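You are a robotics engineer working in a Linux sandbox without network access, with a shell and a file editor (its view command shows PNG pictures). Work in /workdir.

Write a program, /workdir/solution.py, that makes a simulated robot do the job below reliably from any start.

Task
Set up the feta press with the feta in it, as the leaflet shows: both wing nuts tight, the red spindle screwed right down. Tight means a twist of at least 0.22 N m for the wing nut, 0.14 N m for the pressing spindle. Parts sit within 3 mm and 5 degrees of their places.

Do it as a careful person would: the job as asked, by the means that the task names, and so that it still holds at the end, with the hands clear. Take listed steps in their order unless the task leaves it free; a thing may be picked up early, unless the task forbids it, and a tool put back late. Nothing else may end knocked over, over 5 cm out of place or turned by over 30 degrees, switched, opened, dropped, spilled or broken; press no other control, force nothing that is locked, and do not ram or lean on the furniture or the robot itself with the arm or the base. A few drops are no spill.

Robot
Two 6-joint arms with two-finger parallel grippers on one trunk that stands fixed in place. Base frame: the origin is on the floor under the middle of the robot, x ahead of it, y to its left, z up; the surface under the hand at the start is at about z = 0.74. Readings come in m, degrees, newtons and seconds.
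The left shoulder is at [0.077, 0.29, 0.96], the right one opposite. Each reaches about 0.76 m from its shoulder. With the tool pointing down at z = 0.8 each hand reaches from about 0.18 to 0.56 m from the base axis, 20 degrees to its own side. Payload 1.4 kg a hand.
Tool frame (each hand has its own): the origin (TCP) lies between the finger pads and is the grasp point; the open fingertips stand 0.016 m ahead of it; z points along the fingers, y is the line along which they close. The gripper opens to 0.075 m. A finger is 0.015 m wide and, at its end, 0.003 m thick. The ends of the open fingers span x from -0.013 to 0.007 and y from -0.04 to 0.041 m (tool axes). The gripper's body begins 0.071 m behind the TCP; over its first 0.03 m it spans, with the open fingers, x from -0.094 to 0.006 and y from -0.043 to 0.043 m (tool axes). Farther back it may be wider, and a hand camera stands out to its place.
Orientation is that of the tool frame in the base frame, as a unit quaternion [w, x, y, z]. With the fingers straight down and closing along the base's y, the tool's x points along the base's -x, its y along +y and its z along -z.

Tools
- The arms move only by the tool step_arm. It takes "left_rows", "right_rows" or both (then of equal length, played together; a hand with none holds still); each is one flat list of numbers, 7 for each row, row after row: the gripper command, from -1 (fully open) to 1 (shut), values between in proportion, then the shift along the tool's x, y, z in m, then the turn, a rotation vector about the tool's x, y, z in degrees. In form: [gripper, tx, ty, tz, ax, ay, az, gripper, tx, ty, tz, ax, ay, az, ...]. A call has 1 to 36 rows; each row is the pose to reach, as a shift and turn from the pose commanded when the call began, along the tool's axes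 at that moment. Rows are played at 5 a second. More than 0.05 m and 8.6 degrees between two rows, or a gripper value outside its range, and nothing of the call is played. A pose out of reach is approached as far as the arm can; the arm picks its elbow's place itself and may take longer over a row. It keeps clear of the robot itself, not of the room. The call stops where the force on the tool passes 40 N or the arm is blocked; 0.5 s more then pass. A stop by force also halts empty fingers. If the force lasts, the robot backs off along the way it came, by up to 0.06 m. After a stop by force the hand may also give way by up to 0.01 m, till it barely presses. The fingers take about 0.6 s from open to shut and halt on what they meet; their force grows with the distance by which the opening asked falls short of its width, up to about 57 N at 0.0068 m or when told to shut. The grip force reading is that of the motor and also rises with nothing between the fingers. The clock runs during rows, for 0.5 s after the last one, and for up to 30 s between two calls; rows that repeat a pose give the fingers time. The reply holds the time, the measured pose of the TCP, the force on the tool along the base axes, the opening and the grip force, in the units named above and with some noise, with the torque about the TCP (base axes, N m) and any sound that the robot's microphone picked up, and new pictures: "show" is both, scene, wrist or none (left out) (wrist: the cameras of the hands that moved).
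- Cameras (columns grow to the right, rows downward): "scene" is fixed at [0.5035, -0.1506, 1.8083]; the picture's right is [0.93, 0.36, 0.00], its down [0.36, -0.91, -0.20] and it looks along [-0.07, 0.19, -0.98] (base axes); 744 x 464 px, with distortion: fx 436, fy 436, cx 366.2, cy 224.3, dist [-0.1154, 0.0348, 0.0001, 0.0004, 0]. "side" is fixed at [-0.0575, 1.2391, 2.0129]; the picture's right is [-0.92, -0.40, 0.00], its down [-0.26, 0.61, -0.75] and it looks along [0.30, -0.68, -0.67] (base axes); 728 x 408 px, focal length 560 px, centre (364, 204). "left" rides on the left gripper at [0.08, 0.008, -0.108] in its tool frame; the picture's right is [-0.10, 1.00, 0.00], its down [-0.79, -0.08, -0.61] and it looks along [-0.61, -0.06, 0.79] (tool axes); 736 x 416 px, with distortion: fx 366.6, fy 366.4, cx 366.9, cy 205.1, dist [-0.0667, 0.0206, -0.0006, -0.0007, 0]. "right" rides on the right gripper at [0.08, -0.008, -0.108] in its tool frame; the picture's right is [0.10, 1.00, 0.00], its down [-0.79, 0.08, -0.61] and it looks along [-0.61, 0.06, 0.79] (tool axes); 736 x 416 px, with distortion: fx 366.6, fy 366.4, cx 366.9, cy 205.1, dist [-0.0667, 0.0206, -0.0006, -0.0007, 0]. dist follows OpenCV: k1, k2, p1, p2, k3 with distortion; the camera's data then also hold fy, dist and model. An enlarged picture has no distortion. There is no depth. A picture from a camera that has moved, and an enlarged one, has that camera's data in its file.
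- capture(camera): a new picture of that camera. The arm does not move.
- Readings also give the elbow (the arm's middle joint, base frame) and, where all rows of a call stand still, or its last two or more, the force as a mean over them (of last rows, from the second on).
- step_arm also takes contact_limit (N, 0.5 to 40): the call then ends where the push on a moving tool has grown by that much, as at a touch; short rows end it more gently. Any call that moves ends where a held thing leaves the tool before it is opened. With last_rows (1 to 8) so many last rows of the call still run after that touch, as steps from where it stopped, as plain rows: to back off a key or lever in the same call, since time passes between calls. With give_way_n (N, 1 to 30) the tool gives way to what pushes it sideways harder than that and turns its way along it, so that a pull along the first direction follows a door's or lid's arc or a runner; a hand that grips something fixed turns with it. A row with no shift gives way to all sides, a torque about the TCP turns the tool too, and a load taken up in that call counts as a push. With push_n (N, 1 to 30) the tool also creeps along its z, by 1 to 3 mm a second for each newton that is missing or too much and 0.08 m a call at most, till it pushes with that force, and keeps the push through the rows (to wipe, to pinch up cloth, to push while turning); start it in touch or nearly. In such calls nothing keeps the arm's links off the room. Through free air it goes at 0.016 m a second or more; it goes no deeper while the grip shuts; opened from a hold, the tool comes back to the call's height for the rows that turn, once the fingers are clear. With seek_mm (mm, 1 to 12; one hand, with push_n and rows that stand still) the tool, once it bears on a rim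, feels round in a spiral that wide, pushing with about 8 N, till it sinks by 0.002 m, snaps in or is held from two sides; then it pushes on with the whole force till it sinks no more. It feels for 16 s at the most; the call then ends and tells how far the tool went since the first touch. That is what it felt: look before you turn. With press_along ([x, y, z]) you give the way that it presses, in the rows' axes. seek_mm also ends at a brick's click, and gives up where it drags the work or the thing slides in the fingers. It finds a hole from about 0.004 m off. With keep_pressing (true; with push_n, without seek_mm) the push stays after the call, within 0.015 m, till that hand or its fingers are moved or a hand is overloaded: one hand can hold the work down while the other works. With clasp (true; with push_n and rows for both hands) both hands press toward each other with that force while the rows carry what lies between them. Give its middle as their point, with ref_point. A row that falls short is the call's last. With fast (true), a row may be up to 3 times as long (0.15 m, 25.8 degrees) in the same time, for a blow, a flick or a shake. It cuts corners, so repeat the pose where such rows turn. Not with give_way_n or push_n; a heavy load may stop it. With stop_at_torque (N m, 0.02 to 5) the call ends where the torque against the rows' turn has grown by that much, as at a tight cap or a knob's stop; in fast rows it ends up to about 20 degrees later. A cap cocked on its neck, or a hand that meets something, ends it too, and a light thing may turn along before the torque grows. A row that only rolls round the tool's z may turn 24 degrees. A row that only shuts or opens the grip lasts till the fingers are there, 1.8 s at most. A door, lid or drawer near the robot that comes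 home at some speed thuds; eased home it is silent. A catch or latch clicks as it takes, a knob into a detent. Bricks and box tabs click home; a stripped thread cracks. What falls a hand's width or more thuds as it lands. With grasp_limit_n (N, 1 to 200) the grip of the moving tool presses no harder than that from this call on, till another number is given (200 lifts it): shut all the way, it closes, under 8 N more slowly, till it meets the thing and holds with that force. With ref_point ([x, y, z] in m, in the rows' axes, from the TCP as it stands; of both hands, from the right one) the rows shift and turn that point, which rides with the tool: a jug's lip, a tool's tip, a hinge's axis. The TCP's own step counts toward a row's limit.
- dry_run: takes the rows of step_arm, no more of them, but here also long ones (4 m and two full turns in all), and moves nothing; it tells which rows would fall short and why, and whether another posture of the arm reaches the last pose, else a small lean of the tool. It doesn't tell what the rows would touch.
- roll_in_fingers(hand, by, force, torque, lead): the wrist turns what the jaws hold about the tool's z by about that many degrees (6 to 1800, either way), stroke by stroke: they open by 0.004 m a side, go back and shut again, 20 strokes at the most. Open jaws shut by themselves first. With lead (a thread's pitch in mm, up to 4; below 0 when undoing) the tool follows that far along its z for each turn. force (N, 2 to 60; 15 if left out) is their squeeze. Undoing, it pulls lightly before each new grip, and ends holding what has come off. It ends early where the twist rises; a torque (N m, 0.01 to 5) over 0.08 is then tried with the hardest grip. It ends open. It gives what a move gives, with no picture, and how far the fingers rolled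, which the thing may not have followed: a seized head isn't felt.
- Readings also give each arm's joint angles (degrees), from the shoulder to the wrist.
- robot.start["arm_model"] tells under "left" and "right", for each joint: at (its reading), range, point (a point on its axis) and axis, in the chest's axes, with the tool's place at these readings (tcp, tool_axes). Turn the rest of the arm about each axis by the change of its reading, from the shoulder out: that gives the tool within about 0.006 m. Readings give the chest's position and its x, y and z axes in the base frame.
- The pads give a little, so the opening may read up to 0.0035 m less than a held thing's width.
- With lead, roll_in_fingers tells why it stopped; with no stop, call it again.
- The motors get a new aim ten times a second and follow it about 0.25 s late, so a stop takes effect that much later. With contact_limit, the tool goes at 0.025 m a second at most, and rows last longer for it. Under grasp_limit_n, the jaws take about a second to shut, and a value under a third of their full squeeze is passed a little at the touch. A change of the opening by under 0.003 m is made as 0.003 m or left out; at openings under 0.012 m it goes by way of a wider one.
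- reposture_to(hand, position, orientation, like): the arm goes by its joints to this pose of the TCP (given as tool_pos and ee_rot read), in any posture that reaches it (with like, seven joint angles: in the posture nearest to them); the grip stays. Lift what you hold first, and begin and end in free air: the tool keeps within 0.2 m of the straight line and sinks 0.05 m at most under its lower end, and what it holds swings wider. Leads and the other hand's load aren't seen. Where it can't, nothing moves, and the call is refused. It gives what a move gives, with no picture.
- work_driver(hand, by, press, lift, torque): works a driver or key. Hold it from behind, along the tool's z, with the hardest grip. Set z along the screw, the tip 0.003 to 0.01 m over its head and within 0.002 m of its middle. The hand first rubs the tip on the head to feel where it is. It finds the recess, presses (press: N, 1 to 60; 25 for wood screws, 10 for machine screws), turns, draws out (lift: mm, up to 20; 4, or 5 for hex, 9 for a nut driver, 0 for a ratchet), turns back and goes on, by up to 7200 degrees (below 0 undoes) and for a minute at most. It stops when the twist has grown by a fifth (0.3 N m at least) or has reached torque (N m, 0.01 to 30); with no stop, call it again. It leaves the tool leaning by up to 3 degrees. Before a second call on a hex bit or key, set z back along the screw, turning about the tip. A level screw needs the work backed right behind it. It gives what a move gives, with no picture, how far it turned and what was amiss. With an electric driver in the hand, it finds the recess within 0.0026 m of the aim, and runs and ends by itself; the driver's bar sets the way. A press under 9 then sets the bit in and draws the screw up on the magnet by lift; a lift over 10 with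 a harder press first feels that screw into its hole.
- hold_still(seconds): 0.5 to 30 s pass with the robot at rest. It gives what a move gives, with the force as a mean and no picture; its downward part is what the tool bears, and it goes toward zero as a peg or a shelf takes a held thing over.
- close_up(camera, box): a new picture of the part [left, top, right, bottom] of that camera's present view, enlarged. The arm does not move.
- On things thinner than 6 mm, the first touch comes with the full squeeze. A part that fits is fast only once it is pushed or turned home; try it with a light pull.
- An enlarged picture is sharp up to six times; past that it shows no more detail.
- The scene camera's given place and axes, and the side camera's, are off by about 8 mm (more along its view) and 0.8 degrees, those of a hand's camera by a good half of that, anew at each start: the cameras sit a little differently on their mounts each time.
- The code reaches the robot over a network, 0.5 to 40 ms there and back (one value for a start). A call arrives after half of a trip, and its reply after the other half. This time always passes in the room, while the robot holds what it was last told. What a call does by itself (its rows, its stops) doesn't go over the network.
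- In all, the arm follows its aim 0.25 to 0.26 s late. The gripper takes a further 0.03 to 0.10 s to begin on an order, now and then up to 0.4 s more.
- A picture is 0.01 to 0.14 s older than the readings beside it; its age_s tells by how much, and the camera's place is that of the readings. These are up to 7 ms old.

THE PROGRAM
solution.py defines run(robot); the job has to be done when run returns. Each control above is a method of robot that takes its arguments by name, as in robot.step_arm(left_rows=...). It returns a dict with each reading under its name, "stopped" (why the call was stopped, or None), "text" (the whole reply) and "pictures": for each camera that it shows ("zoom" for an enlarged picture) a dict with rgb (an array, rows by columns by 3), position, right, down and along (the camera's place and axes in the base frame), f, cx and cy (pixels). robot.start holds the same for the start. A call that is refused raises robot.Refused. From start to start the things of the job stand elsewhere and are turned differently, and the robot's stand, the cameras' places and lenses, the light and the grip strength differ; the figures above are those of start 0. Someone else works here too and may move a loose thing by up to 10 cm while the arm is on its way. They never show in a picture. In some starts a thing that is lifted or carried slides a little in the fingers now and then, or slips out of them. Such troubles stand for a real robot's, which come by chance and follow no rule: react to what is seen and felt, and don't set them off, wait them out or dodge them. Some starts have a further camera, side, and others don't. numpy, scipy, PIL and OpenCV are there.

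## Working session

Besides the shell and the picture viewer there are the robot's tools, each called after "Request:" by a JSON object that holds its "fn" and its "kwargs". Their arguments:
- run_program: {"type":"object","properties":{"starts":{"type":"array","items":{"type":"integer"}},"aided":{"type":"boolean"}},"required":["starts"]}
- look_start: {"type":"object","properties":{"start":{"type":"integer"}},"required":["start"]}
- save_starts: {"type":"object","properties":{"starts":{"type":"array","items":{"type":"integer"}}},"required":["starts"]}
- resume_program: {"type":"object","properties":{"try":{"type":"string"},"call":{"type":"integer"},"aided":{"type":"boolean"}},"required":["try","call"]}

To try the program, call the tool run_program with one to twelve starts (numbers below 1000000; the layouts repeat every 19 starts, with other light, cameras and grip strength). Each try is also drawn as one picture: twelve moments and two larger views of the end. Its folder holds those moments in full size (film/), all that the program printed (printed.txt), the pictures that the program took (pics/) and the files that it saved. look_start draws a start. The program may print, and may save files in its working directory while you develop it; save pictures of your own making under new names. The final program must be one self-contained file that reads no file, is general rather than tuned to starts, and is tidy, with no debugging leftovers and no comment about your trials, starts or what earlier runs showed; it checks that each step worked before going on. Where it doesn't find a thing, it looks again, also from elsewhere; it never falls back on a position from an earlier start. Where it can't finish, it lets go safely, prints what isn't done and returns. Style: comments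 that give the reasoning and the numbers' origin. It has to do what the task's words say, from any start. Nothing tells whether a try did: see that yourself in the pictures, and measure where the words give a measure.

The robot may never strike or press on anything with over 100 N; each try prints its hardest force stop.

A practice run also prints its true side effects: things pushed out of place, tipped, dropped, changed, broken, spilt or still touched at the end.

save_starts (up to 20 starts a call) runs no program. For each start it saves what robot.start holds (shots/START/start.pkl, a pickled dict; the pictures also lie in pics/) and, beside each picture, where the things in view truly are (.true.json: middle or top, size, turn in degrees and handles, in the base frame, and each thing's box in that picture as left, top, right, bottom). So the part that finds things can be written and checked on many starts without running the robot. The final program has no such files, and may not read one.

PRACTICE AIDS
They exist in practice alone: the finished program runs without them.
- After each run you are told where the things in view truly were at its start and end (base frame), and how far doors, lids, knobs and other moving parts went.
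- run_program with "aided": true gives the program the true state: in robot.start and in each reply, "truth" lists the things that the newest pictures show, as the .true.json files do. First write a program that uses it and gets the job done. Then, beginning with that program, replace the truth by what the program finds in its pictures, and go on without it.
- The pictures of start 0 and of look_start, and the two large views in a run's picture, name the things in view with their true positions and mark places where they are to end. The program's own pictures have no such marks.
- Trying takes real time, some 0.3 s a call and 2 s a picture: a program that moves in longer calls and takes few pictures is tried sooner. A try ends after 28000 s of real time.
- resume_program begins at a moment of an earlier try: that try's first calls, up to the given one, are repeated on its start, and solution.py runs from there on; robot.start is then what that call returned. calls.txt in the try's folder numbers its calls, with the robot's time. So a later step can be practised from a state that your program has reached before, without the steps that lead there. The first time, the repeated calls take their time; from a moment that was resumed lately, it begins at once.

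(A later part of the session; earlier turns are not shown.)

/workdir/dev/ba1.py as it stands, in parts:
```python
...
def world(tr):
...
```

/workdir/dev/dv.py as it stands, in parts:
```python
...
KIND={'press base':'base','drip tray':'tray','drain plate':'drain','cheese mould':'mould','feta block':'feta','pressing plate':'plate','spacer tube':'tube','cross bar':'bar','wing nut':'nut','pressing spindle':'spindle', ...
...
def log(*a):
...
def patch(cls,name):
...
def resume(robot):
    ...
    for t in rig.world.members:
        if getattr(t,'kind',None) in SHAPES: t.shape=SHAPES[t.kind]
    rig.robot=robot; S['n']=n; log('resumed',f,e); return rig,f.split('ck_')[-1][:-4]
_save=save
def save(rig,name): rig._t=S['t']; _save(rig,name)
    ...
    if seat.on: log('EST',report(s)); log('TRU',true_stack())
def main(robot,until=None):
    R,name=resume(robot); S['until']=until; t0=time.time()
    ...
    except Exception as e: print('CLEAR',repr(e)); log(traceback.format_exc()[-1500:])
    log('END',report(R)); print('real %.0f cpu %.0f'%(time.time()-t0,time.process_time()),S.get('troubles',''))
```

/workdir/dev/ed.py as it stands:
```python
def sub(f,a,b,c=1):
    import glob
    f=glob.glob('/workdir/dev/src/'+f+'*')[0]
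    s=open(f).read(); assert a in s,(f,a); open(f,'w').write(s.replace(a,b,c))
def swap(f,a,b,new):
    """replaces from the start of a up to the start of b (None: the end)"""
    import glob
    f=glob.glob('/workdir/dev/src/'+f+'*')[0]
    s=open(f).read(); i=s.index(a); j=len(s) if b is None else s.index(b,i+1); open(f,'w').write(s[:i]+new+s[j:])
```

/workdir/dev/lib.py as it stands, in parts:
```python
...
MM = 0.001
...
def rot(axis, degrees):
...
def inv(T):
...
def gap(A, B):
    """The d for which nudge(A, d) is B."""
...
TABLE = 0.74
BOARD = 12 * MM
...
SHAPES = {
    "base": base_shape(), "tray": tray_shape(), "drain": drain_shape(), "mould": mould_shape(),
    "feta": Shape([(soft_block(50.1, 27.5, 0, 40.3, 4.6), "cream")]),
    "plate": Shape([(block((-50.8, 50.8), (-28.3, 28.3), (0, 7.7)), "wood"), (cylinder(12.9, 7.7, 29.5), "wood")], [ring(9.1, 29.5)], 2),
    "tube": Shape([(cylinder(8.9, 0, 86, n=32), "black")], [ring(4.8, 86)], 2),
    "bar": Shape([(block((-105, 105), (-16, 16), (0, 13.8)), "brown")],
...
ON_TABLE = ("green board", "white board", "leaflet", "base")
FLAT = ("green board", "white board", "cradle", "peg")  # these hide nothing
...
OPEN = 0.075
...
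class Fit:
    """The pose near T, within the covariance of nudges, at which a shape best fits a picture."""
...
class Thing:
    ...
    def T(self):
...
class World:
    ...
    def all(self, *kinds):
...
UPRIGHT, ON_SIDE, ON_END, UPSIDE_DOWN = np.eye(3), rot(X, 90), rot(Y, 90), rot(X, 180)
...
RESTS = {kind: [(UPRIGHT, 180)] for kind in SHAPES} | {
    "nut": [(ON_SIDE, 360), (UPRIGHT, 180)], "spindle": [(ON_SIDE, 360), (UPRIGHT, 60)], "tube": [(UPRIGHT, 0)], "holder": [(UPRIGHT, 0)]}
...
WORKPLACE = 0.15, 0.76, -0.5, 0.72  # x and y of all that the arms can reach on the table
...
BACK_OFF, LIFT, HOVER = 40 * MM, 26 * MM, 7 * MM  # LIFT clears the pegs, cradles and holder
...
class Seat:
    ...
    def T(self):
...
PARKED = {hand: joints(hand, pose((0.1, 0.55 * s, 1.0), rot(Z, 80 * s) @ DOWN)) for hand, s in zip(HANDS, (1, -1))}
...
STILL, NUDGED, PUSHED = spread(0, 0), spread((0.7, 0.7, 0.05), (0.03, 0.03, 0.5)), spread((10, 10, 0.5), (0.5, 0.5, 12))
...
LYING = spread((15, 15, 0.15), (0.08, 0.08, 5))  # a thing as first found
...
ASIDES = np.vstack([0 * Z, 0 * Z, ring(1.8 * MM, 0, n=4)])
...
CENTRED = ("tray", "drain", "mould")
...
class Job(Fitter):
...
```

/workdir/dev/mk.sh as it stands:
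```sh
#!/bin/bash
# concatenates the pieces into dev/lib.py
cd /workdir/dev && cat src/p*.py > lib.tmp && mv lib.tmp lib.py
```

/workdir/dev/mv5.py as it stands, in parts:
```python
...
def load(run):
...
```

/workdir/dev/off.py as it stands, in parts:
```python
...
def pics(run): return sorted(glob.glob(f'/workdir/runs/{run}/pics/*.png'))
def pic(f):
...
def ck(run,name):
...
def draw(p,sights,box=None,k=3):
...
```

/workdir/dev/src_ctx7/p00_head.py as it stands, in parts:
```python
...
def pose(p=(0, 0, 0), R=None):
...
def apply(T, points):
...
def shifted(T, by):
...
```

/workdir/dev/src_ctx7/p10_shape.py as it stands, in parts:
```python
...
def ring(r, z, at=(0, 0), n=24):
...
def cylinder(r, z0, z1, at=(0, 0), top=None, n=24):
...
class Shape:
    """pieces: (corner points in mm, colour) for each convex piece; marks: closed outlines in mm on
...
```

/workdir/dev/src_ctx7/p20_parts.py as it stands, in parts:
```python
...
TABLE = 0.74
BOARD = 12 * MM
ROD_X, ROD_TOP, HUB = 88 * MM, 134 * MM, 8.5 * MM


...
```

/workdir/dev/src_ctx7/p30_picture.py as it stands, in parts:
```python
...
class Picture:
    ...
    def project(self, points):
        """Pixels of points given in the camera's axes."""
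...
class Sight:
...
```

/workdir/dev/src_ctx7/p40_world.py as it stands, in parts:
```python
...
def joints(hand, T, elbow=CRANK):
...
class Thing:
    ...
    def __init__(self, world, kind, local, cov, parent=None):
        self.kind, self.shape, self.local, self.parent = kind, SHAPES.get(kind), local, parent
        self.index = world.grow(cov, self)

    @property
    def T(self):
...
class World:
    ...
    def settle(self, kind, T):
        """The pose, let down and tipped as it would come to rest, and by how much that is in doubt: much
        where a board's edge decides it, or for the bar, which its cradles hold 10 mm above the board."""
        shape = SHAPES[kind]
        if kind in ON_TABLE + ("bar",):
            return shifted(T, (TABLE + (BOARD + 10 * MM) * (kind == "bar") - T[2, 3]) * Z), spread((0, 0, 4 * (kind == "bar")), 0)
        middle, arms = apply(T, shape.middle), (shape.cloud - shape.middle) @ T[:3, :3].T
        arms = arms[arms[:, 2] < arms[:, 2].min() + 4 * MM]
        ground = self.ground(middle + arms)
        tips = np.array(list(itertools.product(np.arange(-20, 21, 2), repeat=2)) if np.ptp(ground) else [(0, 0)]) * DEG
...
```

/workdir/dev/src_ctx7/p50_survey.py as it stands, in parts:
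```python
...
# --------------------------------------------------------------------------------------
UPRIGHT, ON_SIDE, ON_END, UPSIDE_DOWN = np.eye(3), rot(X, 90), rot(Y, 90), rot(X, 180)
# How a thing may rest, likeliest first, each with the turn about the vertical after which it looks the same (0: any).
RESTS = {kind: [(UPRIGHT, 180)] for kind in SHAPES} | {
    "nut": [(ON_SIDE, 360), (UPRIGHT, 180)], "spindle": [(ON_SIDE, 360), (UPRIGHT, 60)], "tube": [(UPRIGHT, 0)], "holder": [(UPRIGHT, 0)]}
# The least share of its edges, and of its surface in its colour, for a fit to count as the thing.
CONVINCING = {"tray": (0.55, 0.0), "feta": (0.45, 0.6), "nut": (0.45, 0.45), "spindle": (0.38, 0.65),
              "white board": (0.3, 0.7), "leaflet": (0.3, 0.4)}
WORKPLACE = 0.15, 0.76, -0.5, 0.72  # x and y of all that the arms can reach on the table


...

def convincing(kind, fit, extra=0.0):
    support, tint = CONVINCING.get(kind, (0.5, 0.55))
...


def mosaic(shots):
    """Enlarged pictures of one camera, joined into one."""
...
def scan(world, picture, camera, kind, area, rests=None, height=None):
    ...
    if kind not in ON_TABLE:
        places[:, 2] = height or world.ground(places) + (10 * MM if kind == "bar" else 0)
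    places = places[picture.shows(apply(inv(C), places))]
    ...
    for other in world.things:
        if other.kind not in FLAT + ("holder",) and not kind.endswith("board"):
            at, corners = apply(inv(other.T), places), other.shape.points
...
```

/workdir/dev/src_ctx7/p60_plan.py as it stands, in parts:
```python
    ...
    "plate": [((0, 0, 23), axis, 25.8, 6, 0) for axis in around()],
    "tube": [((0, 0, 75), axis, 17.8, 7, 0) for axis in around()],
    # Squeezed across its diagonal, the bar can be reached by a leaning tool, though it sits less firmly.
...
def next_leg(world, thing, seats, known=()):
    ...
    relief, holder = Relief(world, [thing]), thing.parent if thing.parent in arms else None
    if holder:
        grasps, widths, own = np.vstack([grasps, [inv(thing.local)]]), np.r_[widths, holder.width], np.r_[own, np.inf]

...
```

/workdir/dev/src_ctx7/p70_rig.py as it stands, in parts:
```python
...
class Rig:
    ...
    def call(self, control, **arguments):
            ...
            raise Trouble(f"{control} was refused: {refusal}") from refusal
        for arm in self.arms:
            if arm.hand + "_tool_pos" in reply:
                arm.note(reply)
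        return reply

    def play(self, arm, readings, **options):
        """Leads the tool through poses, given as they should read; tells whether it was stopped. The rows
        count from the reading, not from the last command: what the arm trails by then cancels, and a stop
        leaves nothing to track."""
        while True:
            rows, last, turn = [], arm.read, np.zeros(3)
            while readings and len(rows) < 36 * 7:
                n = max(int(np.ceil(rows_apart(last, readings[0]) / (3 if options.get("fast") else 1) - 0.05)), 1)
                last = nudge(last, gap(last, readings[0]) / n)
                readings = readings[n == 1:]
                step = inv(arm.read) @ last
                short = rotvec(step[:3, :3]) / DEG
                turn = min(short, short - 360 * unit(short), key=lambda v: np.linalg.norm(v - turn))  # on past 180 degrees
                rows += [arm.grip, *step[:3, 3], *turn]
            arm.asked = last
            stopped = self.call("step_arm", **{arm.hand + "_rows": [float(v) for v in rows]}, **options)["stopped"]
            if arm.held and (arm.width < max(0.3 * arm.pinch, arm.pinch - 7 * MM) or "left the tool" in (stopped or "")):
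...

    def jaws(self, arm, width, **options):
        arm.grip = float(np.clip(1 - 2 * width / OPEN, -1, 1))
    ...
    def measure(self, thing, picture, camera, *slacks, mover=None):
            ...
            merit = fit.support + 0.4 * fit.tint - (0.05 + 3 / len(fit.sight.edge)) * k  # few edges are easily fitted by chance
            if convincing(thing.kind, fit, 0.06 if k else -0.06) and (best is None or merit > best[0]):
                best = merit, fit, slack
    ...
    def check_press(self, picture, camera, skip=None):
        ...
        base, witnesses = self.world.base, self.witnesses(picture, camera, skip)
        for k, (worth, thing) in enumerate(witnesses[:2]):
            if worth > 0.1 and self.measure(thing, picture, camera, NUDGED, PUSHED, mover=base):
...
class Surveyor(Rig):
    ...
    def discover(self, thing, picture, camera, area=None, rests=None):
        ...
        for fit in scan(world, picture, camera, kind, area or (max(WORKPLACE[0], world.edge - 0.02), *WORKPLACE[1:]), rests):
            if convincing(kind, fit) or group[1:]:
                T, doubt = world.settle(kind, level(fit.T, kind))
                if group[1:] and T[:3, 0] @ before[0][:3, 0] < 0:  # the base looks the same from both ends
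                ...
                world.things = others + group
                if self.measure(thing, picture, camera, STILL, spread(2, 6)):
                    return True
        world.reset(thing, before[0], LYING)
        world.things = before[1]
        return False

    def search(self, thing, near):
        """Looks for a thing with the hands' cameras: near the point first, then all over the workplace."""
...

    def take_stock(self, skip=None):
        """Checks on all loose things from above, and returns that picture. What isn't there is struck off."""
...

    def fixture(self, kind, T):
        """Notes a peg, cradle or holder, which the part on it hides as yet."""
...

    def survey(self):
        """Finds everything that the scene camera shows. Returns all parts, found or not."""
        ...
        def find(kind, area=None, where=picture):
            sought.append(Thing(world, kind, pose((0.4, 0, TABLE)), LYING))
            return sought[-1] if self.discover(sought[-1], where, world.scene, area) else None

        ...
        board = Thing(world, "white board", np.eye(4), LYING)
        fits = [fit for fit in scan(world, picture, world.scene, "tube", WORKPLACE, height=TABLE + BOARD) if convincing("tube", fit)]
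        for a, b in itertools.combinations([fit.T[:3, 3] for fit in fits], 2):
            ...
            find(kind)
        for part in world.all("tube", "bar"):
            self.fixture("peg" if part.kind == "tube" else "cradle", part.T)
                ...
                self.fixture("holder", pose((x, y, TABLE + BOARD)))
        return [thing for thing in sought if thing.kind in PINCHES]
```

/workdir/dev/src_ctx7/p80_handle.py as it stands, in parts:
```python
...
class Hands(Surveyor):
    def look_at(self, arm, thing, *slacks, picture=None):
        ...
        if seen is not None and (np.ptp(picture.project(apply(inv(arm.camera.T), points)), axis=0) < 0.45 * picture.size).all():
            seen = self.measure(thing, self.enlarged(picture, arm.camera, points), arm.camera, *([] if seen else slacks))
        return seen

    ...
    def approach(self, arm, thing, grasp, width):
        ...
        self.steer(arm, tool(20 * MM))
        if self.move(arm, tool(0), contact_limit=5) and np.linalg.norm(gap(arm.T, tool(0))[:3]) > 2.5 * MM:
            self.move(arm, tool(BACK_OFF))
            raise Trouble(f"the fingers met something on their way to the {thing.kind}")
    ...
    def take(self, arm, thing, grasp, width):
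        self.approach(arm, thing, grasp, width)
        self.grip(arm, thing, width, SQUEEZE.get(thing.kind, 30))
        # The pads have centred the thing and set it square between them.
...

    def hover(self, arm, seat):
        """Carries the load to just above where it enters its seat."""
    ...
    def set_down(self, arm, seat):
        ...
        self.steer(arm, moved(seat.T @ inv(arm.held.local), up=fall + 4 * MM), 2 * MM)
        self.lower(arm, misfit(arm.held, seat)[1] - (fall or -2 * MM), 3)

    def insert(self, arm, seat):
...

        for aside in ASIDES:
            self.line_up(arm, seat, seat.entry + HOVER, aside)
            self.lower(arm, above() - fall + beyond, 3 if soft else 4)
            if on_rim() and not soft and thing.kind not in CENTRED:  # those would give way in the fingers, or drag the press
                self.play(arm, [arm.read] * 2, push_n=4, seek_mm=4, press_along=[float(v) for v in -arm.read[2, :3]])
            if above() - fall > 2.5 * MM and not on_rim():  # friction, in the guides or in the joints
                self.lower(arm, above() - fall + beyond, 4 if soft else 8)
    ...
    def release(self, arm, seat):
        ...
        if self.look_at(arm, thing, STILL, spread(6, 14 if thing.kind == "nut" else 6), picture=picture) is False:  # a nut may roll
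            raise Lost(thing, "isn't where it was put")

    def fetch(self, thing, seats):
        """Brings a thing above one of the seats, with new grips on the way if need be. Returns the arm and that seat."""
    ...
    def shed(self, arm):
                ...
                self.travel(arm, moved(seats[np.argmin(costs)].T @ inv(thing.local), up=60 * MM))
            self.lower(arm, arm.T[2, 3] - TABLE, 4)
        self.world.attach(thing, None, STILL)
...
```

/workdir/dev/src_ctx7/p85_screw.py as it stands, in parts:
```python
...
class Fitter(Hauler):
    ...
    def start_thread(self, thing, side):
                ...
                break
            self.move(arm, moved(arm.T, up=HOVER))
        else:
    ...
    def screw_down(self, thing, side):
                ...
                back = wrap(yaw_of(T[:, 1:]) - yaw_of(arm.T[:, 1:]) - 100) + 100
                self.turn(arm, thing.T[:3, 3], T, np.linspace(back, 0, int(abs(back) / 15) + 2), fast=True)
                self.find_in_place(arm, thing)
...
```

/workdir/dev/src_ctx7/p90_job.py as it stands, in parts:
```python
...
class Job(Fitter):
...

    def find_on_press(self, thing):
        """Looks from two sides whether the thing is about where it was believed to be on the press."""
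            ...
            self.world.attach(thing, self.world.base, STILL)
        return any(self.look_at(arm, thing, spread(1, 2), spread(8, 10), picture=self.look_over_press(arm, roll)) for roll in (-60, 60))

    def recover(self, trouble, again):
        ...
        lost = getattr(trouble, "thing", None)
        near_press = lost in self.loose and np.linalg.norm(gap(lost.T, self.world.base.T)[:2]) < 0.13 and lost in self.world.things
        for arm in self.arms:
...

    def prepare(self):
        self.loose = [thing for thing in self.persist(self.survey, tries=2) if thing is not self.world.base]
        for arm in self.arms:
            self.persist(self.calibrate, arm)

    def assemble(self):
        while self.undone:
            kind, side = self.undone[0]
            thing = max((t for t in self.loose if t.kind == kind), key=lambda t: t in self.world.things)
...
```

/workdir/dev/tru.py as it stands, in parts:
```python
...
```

```bash
cd /workdir/dev; export PYTHONPATH=.:$PYTHONPATH; cat > /tmp/e.py <<'E'
from ed import *
# --- acceptance of fits
swap('p50','RESTS = {','WORKPLACE','''RESTS = {kind: [(UPRIGHT, 180)] for kind in SHAPES} | {
    "nut": [(ON_SIDE, 360), (UPRIGHT, 180)], "spindle": [(ON_SIDE, 360), (UPRIGHT, 60), (UPSIDE_DOWN, 60)],
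    "tube": [(UPRIGHT, 0), (ON_SIDE.T, 180)], "holder": [(UPRIGHT, 0)]}
# The least share of its edges, and of its surface in its colour, for a fit to count as the thing.
CONVINCING = {"tray": (0.55, 0.0), "feta": (0.52, 0.6), "nut": (0.55, 0.45), "spindle": (0.42, 0.65),
              "white board": (0.3, 0.7), "leaflet": (0.3, 0.4)}
''')
sub('p50','UPRIGHT, ON_SIDE, ON_END, UPSIDE_DOWN = np.eye(3), rot(X, 90), rot(Y, 90), rot(X, 180)','UPRIGHT, ON_SIDE, UPSIDE_DOWN = np.eye(3), rot(X, 90), rot(X, 180)')
swap('p50','def convincing','def mosaic','''def convincing(kind, fit, extra=0.0, colour=1.0):
    """Shadows and reflections take a thing's colour away; clearer edges make up for that, at the rate colour."""
    support, tint = CONVINCING.get(kind, (0.5, 0.55))
    return fit.support - colour * max(tint - fit.tint, 0) >= support + extra


''')
sub('p50','''if other.kind not in FLAT + ("holder",) and not kind.endswith("board"):''','''if other.kind not in FLAT + ("holder",) and kind not in FLAT + ("holder",):''')
sub('p50','''(10 * MM if kind == "bar" else 0)''','''CRADLED * (kind == "bar")''')
sub('p70','convincing(thing.kind, fit, 0.06 if k else -0.06)','convincing(thing.kind, fit, 0.06 if k else -0.06, 0.35)')
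sub('p70','witnesses[:2]','witnesses[:3]')
sub('p80','''*([] if seen else slacks))
''','''*([] if seen else slacks)) or seen
''')
# --- the bar on or off its cradles
sub('p20','BOARD = 12 * MM\n','BOARD = 12 * MM\nCRADLED = 7 * MM  # the bar lies 10 mm above the board on its cradles, unless it has left them\n')
swap('p40','''        """The pose, let down''','        middle, arms = apply','''        """The pose, let down and tipped as it would come to rest, and by how much that is in doubt: much
        where a board's edge or the bar's cradles decide it."""
        shape = SHAPES[kind]
        if kind in ON_TABLE:
            return shifted(T, (TABLE - T[2, 3]) * Z), spread(0, 0)
        if kind == "bar":
            return shifted(T, (self.ground(T[None, :3, 3])[0] + CRADLED - T[2, 3]) * Z), spread((0, 0, 5), (1.5, 1.5, 0))
''')
# --- duplicates, fixtures, holder
sub('p70','''            if convincing(kind, fit) or group[1:]:
''','''            twin = any(np.linalg.norm(apply(t.T, t.shape.middle) - apply(fit.T, t.shape.middle)) < 15 * MM for t in world.all(kind))
            if group[1:] or (convincing(kind, fit) and not twin):
''')
sub('p70','''                if self.measure(thing, picture, camera, STILL, spread(2, 6)):
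                    return True
''','''                if self.measure(thing, picture, camera, STILL, spread(2, 6)):
                    return True
                world.things = others
''')
swap('p70','    def search(self','    def take_stock','''    def look_for(self, thing, point):
        """Looks for a thing round a point, with the camera of the hand on that side."""
        (x, y), arm = point[:2], self.world.arms["left" if point[1] > 0 else "right"]
        if arm.held:
            return False
        self.travel(arm, self.viewpoint(arm, np.array([x, y, TABLE]), 0.36))
        picture = self.snap(arm)
        self.get_bearings(arm, picture)
        return self.discover(thing, picture, arm.camera, (x - 0.16, x + 0.16, y - 0.16, y + 0.16))

    def search(self, thing, near):
        """Looks near the point first, then all over the workplace."""
        places = np.array(list(itertools.product((0.3, 0.5), np.arange(-0.35, 0.6, 0.225), [TABLE]))) + max(self.world.edge - 0.2, 0) * X
        return any(self.look_for(thing, point) for point in [near, *sorted(places, key=lambda p: np.linalg.norm(p - near))])

''')
swap('p70','    def fixture(self','    def survey','''    def fixture(self, kind, part):
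        """Notes the peg, cradles or holder that a part hides as yet. What is learnt about its place goes for them too."""
        self.world.things.append(Thing(self.world, kind, np.eye(4), spread(0.5, 0.5), part))
        self.world.attach(self.world.things[-1], None, STILL)

''')
swap('p70','        for part in world.all("tube", "bar"):','        return [thing for','''        for part in world.all("tube", "bar", "spindle"):
            if part.T[2, 2] > 0.9:
                self.fixture({"tube": "peg", "bar": "cradle", "spindle": "holder"}[part.kind], part)
            elif part.kind == "spindle":
                x, y = part.T[:2, 3]
                find("holder", (x - 0.12, x + 0.12, y - 0.12, y + 0.12))
''')
sub('p70','''self.discover(sought[-1], where, world.scene, area)''','''self.discover(sought[-1], where, world.scene, area, RESTS[kind][:1 if kind == "tube" else 2])''')
sub('p70','''scan(world, picture, world.scene, "tube", WORKPLACE, height=TABLE + BOARD)''','''scan(world, picture, world.scene, "tube", WORKPLACE, RESTS["tube"][:1], TABLE + BOARD)''')
sub('p90','''            self.persist(self.calibrate, arm)
''','''            self.persist(self.calibrate, arm)
        for spindle in self.world.all("spindle"):
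            if not self.world.all("holder"):  # it may stand in the fingers' way
                self.persist(self.look_for, Thing(self.world, "holder", spindle.T, LYING), spindle.T[:3, 3])
''')
# --- grasps that failed
sub('p40','''        self.index = world.grow(cov, self)

    @property''','''        self.index, self.tried = world.grow(cov, self), []  # tried: the grasps on it that haven't ended well

    @property''')
sub('p60','''    if holder:
        grasps, widths, own =''','''    for tried in thing.tried:  # what has failed once may well fail again
        own = own + 0.6 * (np.linalg.norm((grasps - tried)[:, :3, 2:] * [1, 30], axis=(1, 2)) < 0.4) * (np.abs(grasps[:, :3, 1] @ tried[:3, 1]) > 0.93)
    if holder:
        grasps, widths, own =''')
sub('p60','''"tube": [((0, 0, 75), axis, 17.8, 7, 0) for axis in around()],''','''"tube": [((0, 0, 75), axis, 17.8, 7, 0) for axis in around()] + [((0, 0, z), X, 17.8, 2.5, 0.5) for z in (75, 55)],''')
# --- feeling
swap('p80','''        if self.move(arm, tool(0), contact_limit=5)''','''            self.move(arm, tool(BACK_OFF))''','''        if self.feel(arm, tool(0), 5) and np.linalg.norm(gap(arm.T, tool(0))[:3]) > 2.5 * MM:
''')
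sub('p70','''    def jaws(self''','''    def feel(self, arm, T, limit):
        """To T or to a touch; tells whether it touched. Friction may feign a touch, but a true one stops a second try as well."""
        for k in range(6):
            before = arm.T
            if not self.move(arm, T, contact_limit=limit):
                return False
            if k and np.linalg.norm(gap(before, arm.T)[:3]) < 2 * MM:
                break
        return True

    def jaws(self''')
sub('p80','''        self.approach(arm, thing, grasp, width)
        self.grip(''','''        thing.tried.append(grasp)
        self.approach(arm, thing, grasp, width)
        if thing.kind == "nut" and thing.T[2, 2] < 0.5:  # it has rolled onto a wing, which only tips on the ground can catch
            self.feel(arm, moved(arm.T, up=-7 * MM), 3)
        self.grip(''')
sub('p80','''        self.lower(arm, misfit(arm.held, seat)[1] - (fall or -2 * MM), 3)''','''        self.lower(arm, misfit(arm.held, seat)[1] - max(fall, 0.5 * MM), 3)''')
sub('p80','''            raise Lost(thing, "isn't where it was put")
''','''            raise Lost(thing, "isn't where it was put")
        thing.tried.pop()
''')
sub('p80','''            if on_rim() and not soft and thing.kind not in CENTRED:  # those would give way in the fingers, or drag the press
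                self.play(arm, [arm.read] * 2, push_n=4, seek_mm=4, press_along=[float(v) for v in -arm.read[2, :3]])
''','''            if on_rim() and not soft and thing.kind not in CENTRED:  # those would give way in the fingers, or drag the press
                self.seek(arm)
''')
sub('p80','''    def hover(self''','''    def seek(self, arm):
        """Feels round for the way down, for a load that bears on a rim."""
        self.play(arm, [arm.read] * 2, push_n=4, seek_mm=4, press_along=[float(v) for v in -arm.read[2, :3]])

    def hover(self''')
swap('p80','''            self.lower(arm, arm.T[2, 3] - TABLE, 4)''',None,'''            self.feel(arm, moved(arm.T, up=TABLE - arm.T[2, 3]), 4)
        self.world.attach(thing, None, STILL)
        thing.local = shifted(thing.T, Relief(self.world, [thing]).lack(apply(thing.T, thing.shape.cloud), 0) * Z)  # as if fallen straight down
        self.let_go(arm, OPEN)
''')
swap('p85','''        for aside in ASIDES:''','''            self.move(arm, moved(arm.T, up=HOVER))''','''
        def entered():  # the thread's tapered start takes it in by 2.5 mm
            return misfit(thing, seat)[1] < -1.3 * MM

        for aside in ASIDES:
            self.line_up(arm, seat, HOVER, aside)
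            self.feel(arm, moved(arm.T, up=-misfit(thing, seat)[1] - 11 * MM), 4)
            if not entered():
                self.seek(arm)
            self.check_aim(arm, seat)
            if entered():
                break
''')
sub('p85','''np.linspace(back, 0, int(abs(back) / 15) + 2), fast=True)''','''[*np.linspace(back, 0, int(abs(back) / 15) + 2), 0, 0], fast=True)  # and time to settle''')
swap('p90','''        near_press = lost in''','    def prepare','''        for arm in self.arms:
            if arm.held and (arm.held is lost or again):
                self.shed(arm)
        if isinstance(trouble, Blocked):
            self.take_stock()
        if lost and not (self.over_press(lost) and self.find_on_press(lost)):
            self.find_again(lost)

    def persist(self, step, *arguments, tries=15):
        """Runs a step till it works, putting right between the tries what can be put right."""
        trouble = None
        for k in range(tries):
            try:
                if trouble:
                    self.recover(trouble, k % 3 == 0)
                return step(*arguments)
            except Trouble as error:
                trouble = error
        raise trouble

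''')
sub('p90','''    def find_on_press(self''','''    def over_press(self, thing):
        """Whether this is a part that is believed to be on the base."""
        at = apply(inv(self.world.base.T) @ thing.T, thing.shape.middle)
        return thing in self.loose and thing in self.world.things and (np.abs(at[:2]) < self.world.base.shape.points.max(0)[:2]).all()

    def find_on_press(self''')
sub('p90','spread(1, 2), spread(8, 10), picture','spread(1, 2), spread(10, 12), picture')
E
python3 /tmp/e.py && ./mk.sh && python3 - <<'E'
import re
s=open('/workdir/dev/dv.py').read()
s=s.replace("""        if getattr(t,'kind',None) in SHAPES: t.shape=SHAPES[t.kind]
""","""        if getattr(t,'kind',None) in SHAPES: t.shape=SHAPES[t.kind]
        if not hasattr(t,'tried'): t.tried=[]
""")
s=s.replace("print('real %.0f cpu %.0f'%(time.time()-t0,time.process_time())","import resource; print('real %.0f cpu %.0f rss %d'%(time.time()-t0,time.process_time(),resource.getrusage(0).ru_maxrss/1024)")
s=s.replace("def main(robot","""@patch(Surveyor,'survey')
def _(old,s):
    r=old(s); log('FOUND',' '.join('%s%s'%(t.kind,(apply(t.T,t.shape.middle)/MM).round().astype(int).tolist()) for t in s.world.things)); return r
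def main(robot""")
open('/workdir/dev/dv.py','w').write(s)
E
grep -n "look_over_press" -A8 src/p82*.py | head -30; cat src/p82*.py | sed -n 60,112p
```

```text
100:        self.look_over_press(arm)
101-
102:    def look_over_press(self, arm, roll=0):
103-        self.travel(arm, self.viewpoint(arm, apply(self.world.base.T, 50 * MM * Z), 0.3, roll))
104-        picture = self.snap(arm)
105-        self.check_press(picture, arm.camera)
106-        return picture
107-
108-    def bring_within_reach(self):
109-        for _ in range(4):
110-            if stretch(*flat(self.world.base.T)) < FULL_REACH:
    base, *riders = group = world.group(world.base)
    relief, plans = Relief(world, group), []
    cloud = np.vstack([base.shape.cloud] + [apply(t.local, t.shape.cloud) for t in riders])
    for side in (1, -1):
        cost, poses = best_pull(world, relief, side)
        grasps, widths, _ = (column[side * grasps_of("base")[0][:, 0, 3] > 0] for column in grasps_of("base"))
        if any(t.kind == "tube" and side * t.local[0, 3] > 0 for t in riders):
            widths = np.full(len(grasps), PINCHES["tube"][0][2] * MM)
        for arm in world.arms.values():
            if not arm.held:
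                costs = np.maximum.accumulate([take_costs(arm, relief, T @ grasps, widths, cost) for T in [base.T] + poses[1::2]])
                plans += [(costs[n, k] + 0.6 * (len(poses) - 2 * n), arm, grasps[k], widths[k], poses[:2 * n]) for n, k in np.argwhere(np.isfinite(costs)) if n > 1]
    for _, arm, grasp, width, poses in sorted(plans, key=lambda plan: plan[0]):
        if all(clears(moved(grasp, back=back), width + WIDE, cloud, 2 * MM) for back in (0, BACK_OFF / 2, BACK_OFF)):
            return arm, grasp, width, poses
    raise Trouble("no hand can take hold of the base")


class Hauler(Hands):
    def drag(self):
        world, base = self.world, self.world.base
        arm, grasp, width, poses = plan_drag(world)
        planned = base.T
        if stretch(*flat(poses[-1])) > stretch(*flat(planned)) - 4 * MM and len(poses) == LEGS * STEPS:
            return  # it stands as well as it can
        self.approach(arm, base, grasp, width)
        if np.linalg.norm(gap(planned, base.T) * [1, 1, 0, 0, 0, 0.1]) > 8 * MM:
            self.move(arm, moved(arm.T, back=BACK_OFF))
            return
        self.grip(arm, base, width, SQUEEZE["base"])
        wound = np.zeros(6)  # the soft arm trails its command by up to 30 mm, and would spring on when it lets go
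        for T in poses:
            if self.move(arm, T @ grasp, contact_limit=20):
                wound *= 0
                break
            wound += gap(arm.read, arm.asked)
        self.play(arm, [nudge(arm.read, -wound)] * 2)
        rod = about(T[:3, 3] - (T @ grasp)[:3, 3])
        world.reset(base, shifted(T, gap(T @ grasp, arm.T)[:3] * [1, 1, 0]), rod @ spread((3, 3, 0.15), (0.08, 0.08, 8)) @ rod.T)
        self.let_go(arm, width + NARROW)
        self.look_over_press(arm)

    def look_over_press(self, arm, roll=0):
        self.travel(arm, self.viewpoint(arm, apply(self.world.base.T, 50 * MM * Z), 0.3, roll))
        picture = self.snap(arm)
        self.check_press(picture, arm.camera)
        return picture

    def bring_within_reach(self):
        for _ in range(4):
            if stretch(*flat(self.world.base.T)) < FULL_REACH:
                break
            self.drag()
```

```bash
cd /workdir/dev; export PYTHONPATH=.:$PYTHONPATH; sed -i 's/def convincing(kind, fit, extra=0.0, colour=1.0)/def convincing(kind, fit, extra=0.0, colour=2.0)/' src/p50*; ./mk.sh; cat > t_survey.py <<'E'
"""replays the survey pictures of runs"""
from off import *
from tru import truth
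from dv import KIND
import time,os
def shot(f):
    d=json.load(open(f[:-4]+'.json')); d['rgb']=np.array(Image.open(f).convert('RGB')); return d
def rig(run):
    k=int(run.split('start')[1]); st=pickle.load(open(f'/workdir/shots/{k%19}/start.pkl','rb')); P=pics(run)
    st['pictures']={os.path.basename(f)[4:-4]:shot(f) for f in P if os.path.basename(f).startswith('000')}
    class Robot: start=st
    J=Job(Robot); i=[n for n,f in enumerate(P) if f.endswith('scene.png')][1]; zs=[]
    for f in P[i+1:]:
        if not f.endswith('zoom.png'): break
        zs.append(shot(f))
    for a in J.arms: a.q=PARKED[a.hand]; a.correct(0)
    J.overview=lambda:(Picture(shot(P[i])),mosaic(zs)); J.search=lambda *a:False
    return J,k
if __name__=='__main__':
  for run in sys.argv[1:]:
    J,k=rig(run); t0=time.time(); J.survey(); w=J.world; T=truth(k); out=[]
    ref=[o for o in T if o['name']=='press base'][0]['centre']-apply(w.base.T,w.base.shape.middle)
    for o in T:
        kind=KIND.get(o['name'])
        if kind and 'board' not in kind:
            e=min([np.linalg.norm((apply(t.T,t.shape.middle)+ref-o['centre'])[:2])/MM for t in w.all(kind)]+[999])
            if e>8: out.append('%s %.0f'%(kind,e))
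    g=w.all('green board')
    print(run,k%19,'miss',out,'n',len(w.things),'holder',[(apply(inv(g[0].T),t.T[:3,3])/MM).round() for t in w.all('holder')],'lying' if w.all('spindle')[0].T[2,2]<.5 else '','boards',len(w.all('green board','white board')),'%.0fs'%(time.time()-t0),flush=True)
E
(python3 t_survey.py 030_start19 030_start20 030_start25 030_start29 030_start30 030_start33 031_start31 018_start18 > /tmp/s1.txt 2>&1 &) ; python3 t_survey.py 032_start22 032_start28 032_start38 032_start44 032_start48 032_start52 019_start15 019_start8; sleep 10; cat /tmp/s1.txt
```

```text
032_start22 3 miss [] n 19 holder [array([-70., -39.,  12.])]  boards 2 24s
032_start28 9 miss ['bar 13'] n 18 holder [] lying boards 2 19s
032_start38 0 miss ['bar 9'] n 19 holder [array([-54., -61.,  12.])]  boards 2 17s
032_start44 6 miss [] n 19 holder [array([-71., -41.,  12.])]  boards 2 16s
032_start48 10 miss [] n 18 holder [] lying boards 2 20s
032_start52 14 miss [] n 18 holder [] lying boards 2 18s
019_start15 15 miss [] n 19 holder [array([-70., -40.,  12.])]  boards 2 20s
019_start8 8 miss [] n 17 holder [] lying boards 2 20s
030_start19 0 miss ['bar 11'] n 19 holder [array([-54., -60.,  12.])]  boards 2 19s
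030_start20 1 miss [] n 19 holder [array([-70., -40.,  12.])]  boards 2 18s
030_start25 6 miss [] n 19 holder [array([-70., -40.,  12.])]  boards 2 15s
030_start29 10 miss [] n 19 holder [array([-69., -37.,  12.])] lying boards 2 17s
030_start30 11 miss [] n 18 holder [] lying boards 2 18s
030_start33 14 miss [] n 18 holder [] lying boards 2 18s
031_start31 12 miss [] n 18 holder [] lying boards 2 22s
018_start18 18 miss [] n 19 holder [array([-135.,  -38.,   -0.])] lying boards 2 21s
```

```bash
cd /workdir/dev; export PYTHONPATH=.:$PYTHONPATH; cat > /tmp/t.py <<'E'
from t_survey import *
ims=[]
for run in ['032_start28','032_start48','032_start52','019_start8','030_start30','018_start18']:
    J,k=rig(run); J.survey(); w=J.world; p=J.overview()[1]; sp=w.all('spindle')[0]; x,y=sp.T[:2,3]
    w.things=[t for t in w.things if t.kind!='holder']
    fits=scan(w,p,w.scene,'holder',(x-.12,x+.12,y-.12,y+.12)); g=w.all('green board')[0]
    print(run,[('%.2f %.2f'%(f.support,f.tint),(apply(inv(g.T),f.T[:3,3])/MM).round().tolist()) for f in fits[:5]])
    u=p.project(apply(inv(w.scene.T),sp.T[:3,3])).astype(int); u=np.clip(u,110,p.size-111)
    ims.append(draw(p,[f.sight for f in fits[:1]],(u[0]-110,u[1]-110,u[0]+110,u[1]+110),2))
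cv2.imwrite('/tmp/m.png',np.vstack([np.hstack(ims[:3]),np.hstack(ims[3:])]))
E
python3 /tmp/t.py
```

```text
032_start28 [('0.45 0.91', [-69.0, -38.0, 12.0]), ('0.42 0.94', [-74.0, -38.0, 11.0]), ('0.42 0.89', [-66.0, -39.0, 12.0]), ('0.42 0.84', [-70.0, -44.0, 11.0])]
032_start48 [('0.46 0.82', [-70.0, -37.0, 12.0]), ('0.46 0.84', [-73.0, -37.0, 12.0]), ('0.40 0.83', [-73.0, -43.0, 12.0]), ('0.39 0.73', [-66.0, -38.0, 12.0]), ('0.00 0.00', [76.0, 89.0, 12.0])]
032_start52 [('0.46 0.76', [-72.0, -36.0, 12.0]), ('0.45 0.79', [-72.0, -36.0, 12.0]), ('0.46 0.68', [-74.0, -42.0, 12.0]), ('0.46 0.65', [-74.0, -41.0, 12.0]), ('0.36 0.76', [-67.0, -38.0, 12.0])]
019_start8 [('0.48 0.87', [-75.0, -41.0, 12.0]), ('0.47 0.88', [-68.0, -40.0, 12.0]), ('0.45 0.92', [-72.0, -38.0, 12.0]), ('0.45 0.88', [-68.0, -41.0, 12.0]), ('0.48 0.81', [-69.0, -45.0, 12.0])]
030_start30 [('0.50 0.81', [-78.0, -43.0, 12.0]), ('0.44 0.85', [-72.0, -46.0, 12.0]), ('0.47 0.79', [-75.0, -41.0, 12.0]), ('0.44 0.66', [-68.0, -43.0, 12.0]), ('0.41 0.59', [-72.0, -38.0, 12.0])]
018_start18 [('0.50 1.00', [-155.0, -41.0, -0.0]), ('0.49 1.00', [-135.0, 38.0, -0.0]), ('0.45 1.00', [-170.0, 22.0, -0.0]), ('0.44 1.00', [-149.0, -58.0, -0.0]), ('0.42 1.00', [-165.0, 21.0, -0.0])]
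```

View /tmp/m.png

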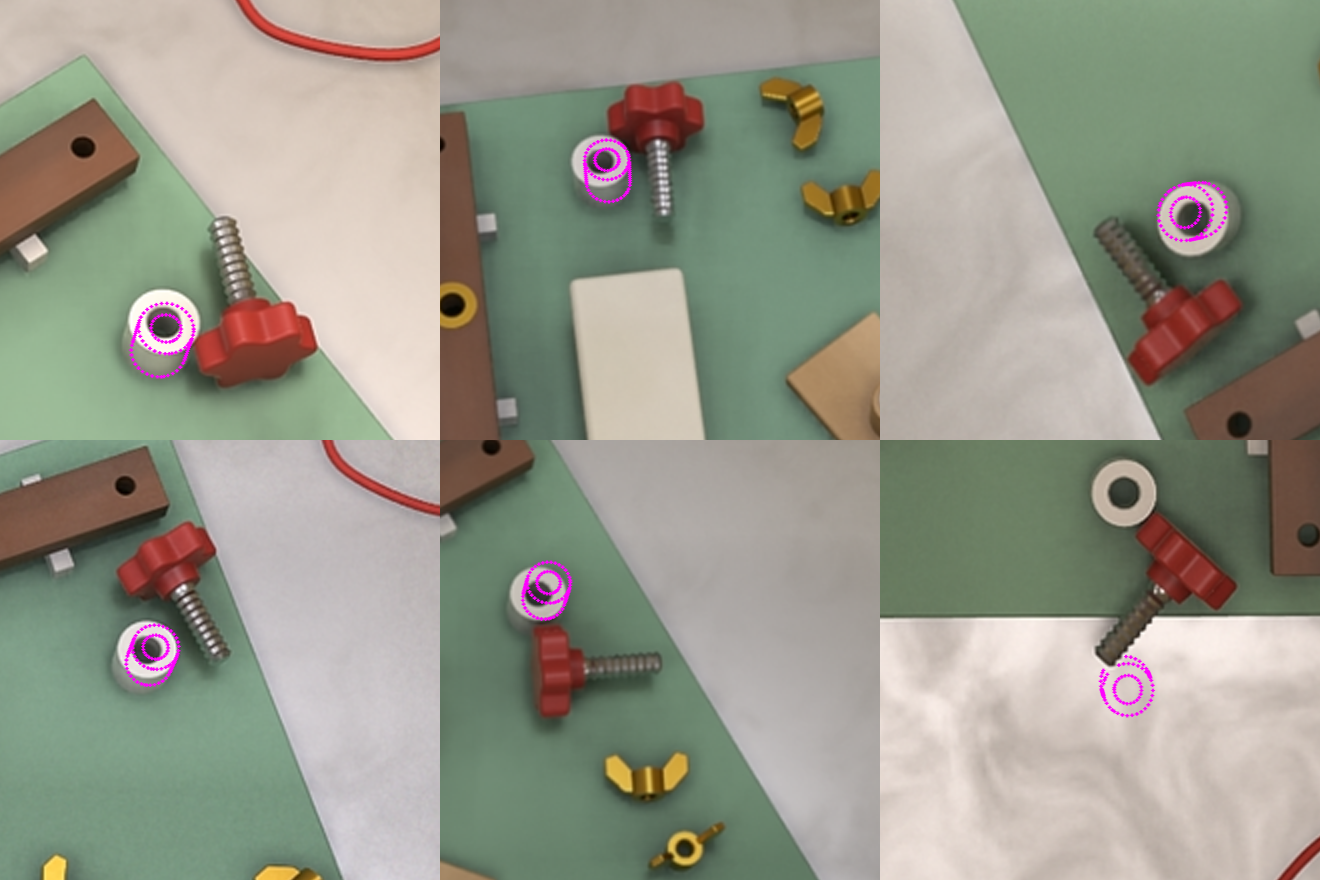

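```bash
cd /workdir/dev; export PYTHONPATH=.:$PYTHONPATH; ls ../runs/032_start28/pics | grep -n right.png | tail -22 | head -4; cat > /tmp/t.py <<'E'
from off import *
J=ck('032_start28','spindle'); w=J.world; arm=w.arms['right']; g=w.all('green board')[0]; sp=w.all('spindle')[0]
P=[f for f in pics('032_start28') if f.endswith('right.png')][-16:]
res={}
views=[]
for f in [P[0],P[1],P[10],P[12]]:
    p=pic(f); read=p.told@inv(inv(arm.read)@J.lenses['right'].told) if 0 else None
    st=pickle.load(open('/workdir/shots/9/start.pkl','rb')); 
    M=inv(World(st).arms['right'].read)@Picture(st['pictures']['right']).told
    q=joints('right',p.told@inv(M)); C=arm.true(q)@arm.camera.local
    fs=Fit(p,C,sp.shape,sp.T,spread(8,3)); C=sp.T@inv(fs.T)@C
    views.append((p,C)); print(f,fs.support)
best=[]
for r in (13,13.5,14,14.5):
  for h in (22,24,26,28,30):
    for b in (6.3,6.8):
        sh=Shape([(cylinder(r,0,h,n=32),'white')],[ring(b,h)],2)
        fits=[Fit(p,C,sh,g.T@pose((-.07,-.04,.012)),spread((6,6,2),1),[(sp.shape,sp.T,MM)]) for p,C in views[::2]]
        best.append((np.mean([f.support for f in fits]),r,h,b,fits))
best.sort(key=lambda x:-x[0])
for s,r,h,b,fits in best[:6]: print('%.3f'%s,r,h,b,apply(inv(g.T),fits[0].T[:3,3])/MM)
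cv2.imwrite('/tmp/m.png',draw(views[0][0],[best[0][4][0].sight],(280,40,680,260),3))
E
python3 /tmp/t.py
```

```text
398:628_right.png
402:636_right.png
406:639_right.png
410:645_right.png
/workdir/runs/032_start28/pics/773_right.png 0.6934502820493837
/workdir/runs/032_start28/pics/777_right.png 0.731875832289699
/workdir/runs/032_start28/pics/831_right.png 0.6984278277527037
/workdir/runs/032_start28/pics/842_right.png 0.700347750651551
0.851 14.5 22 6.8 [-69.58 -41.43   9.22]
0.842 14 22 6.8 [-69.7  -39.37  13.15]
0.840 13.5 22 6.3 [-69.81 -37.07  17.84]
0.834 14 22 6.3 [-69.76 -39.07  13.89]
0.833 13.5 22 6.8 [-69.73 -37.43  17.01]
0.822 14.5 22 6.3 [-69.64 -41.16   9.88]
```

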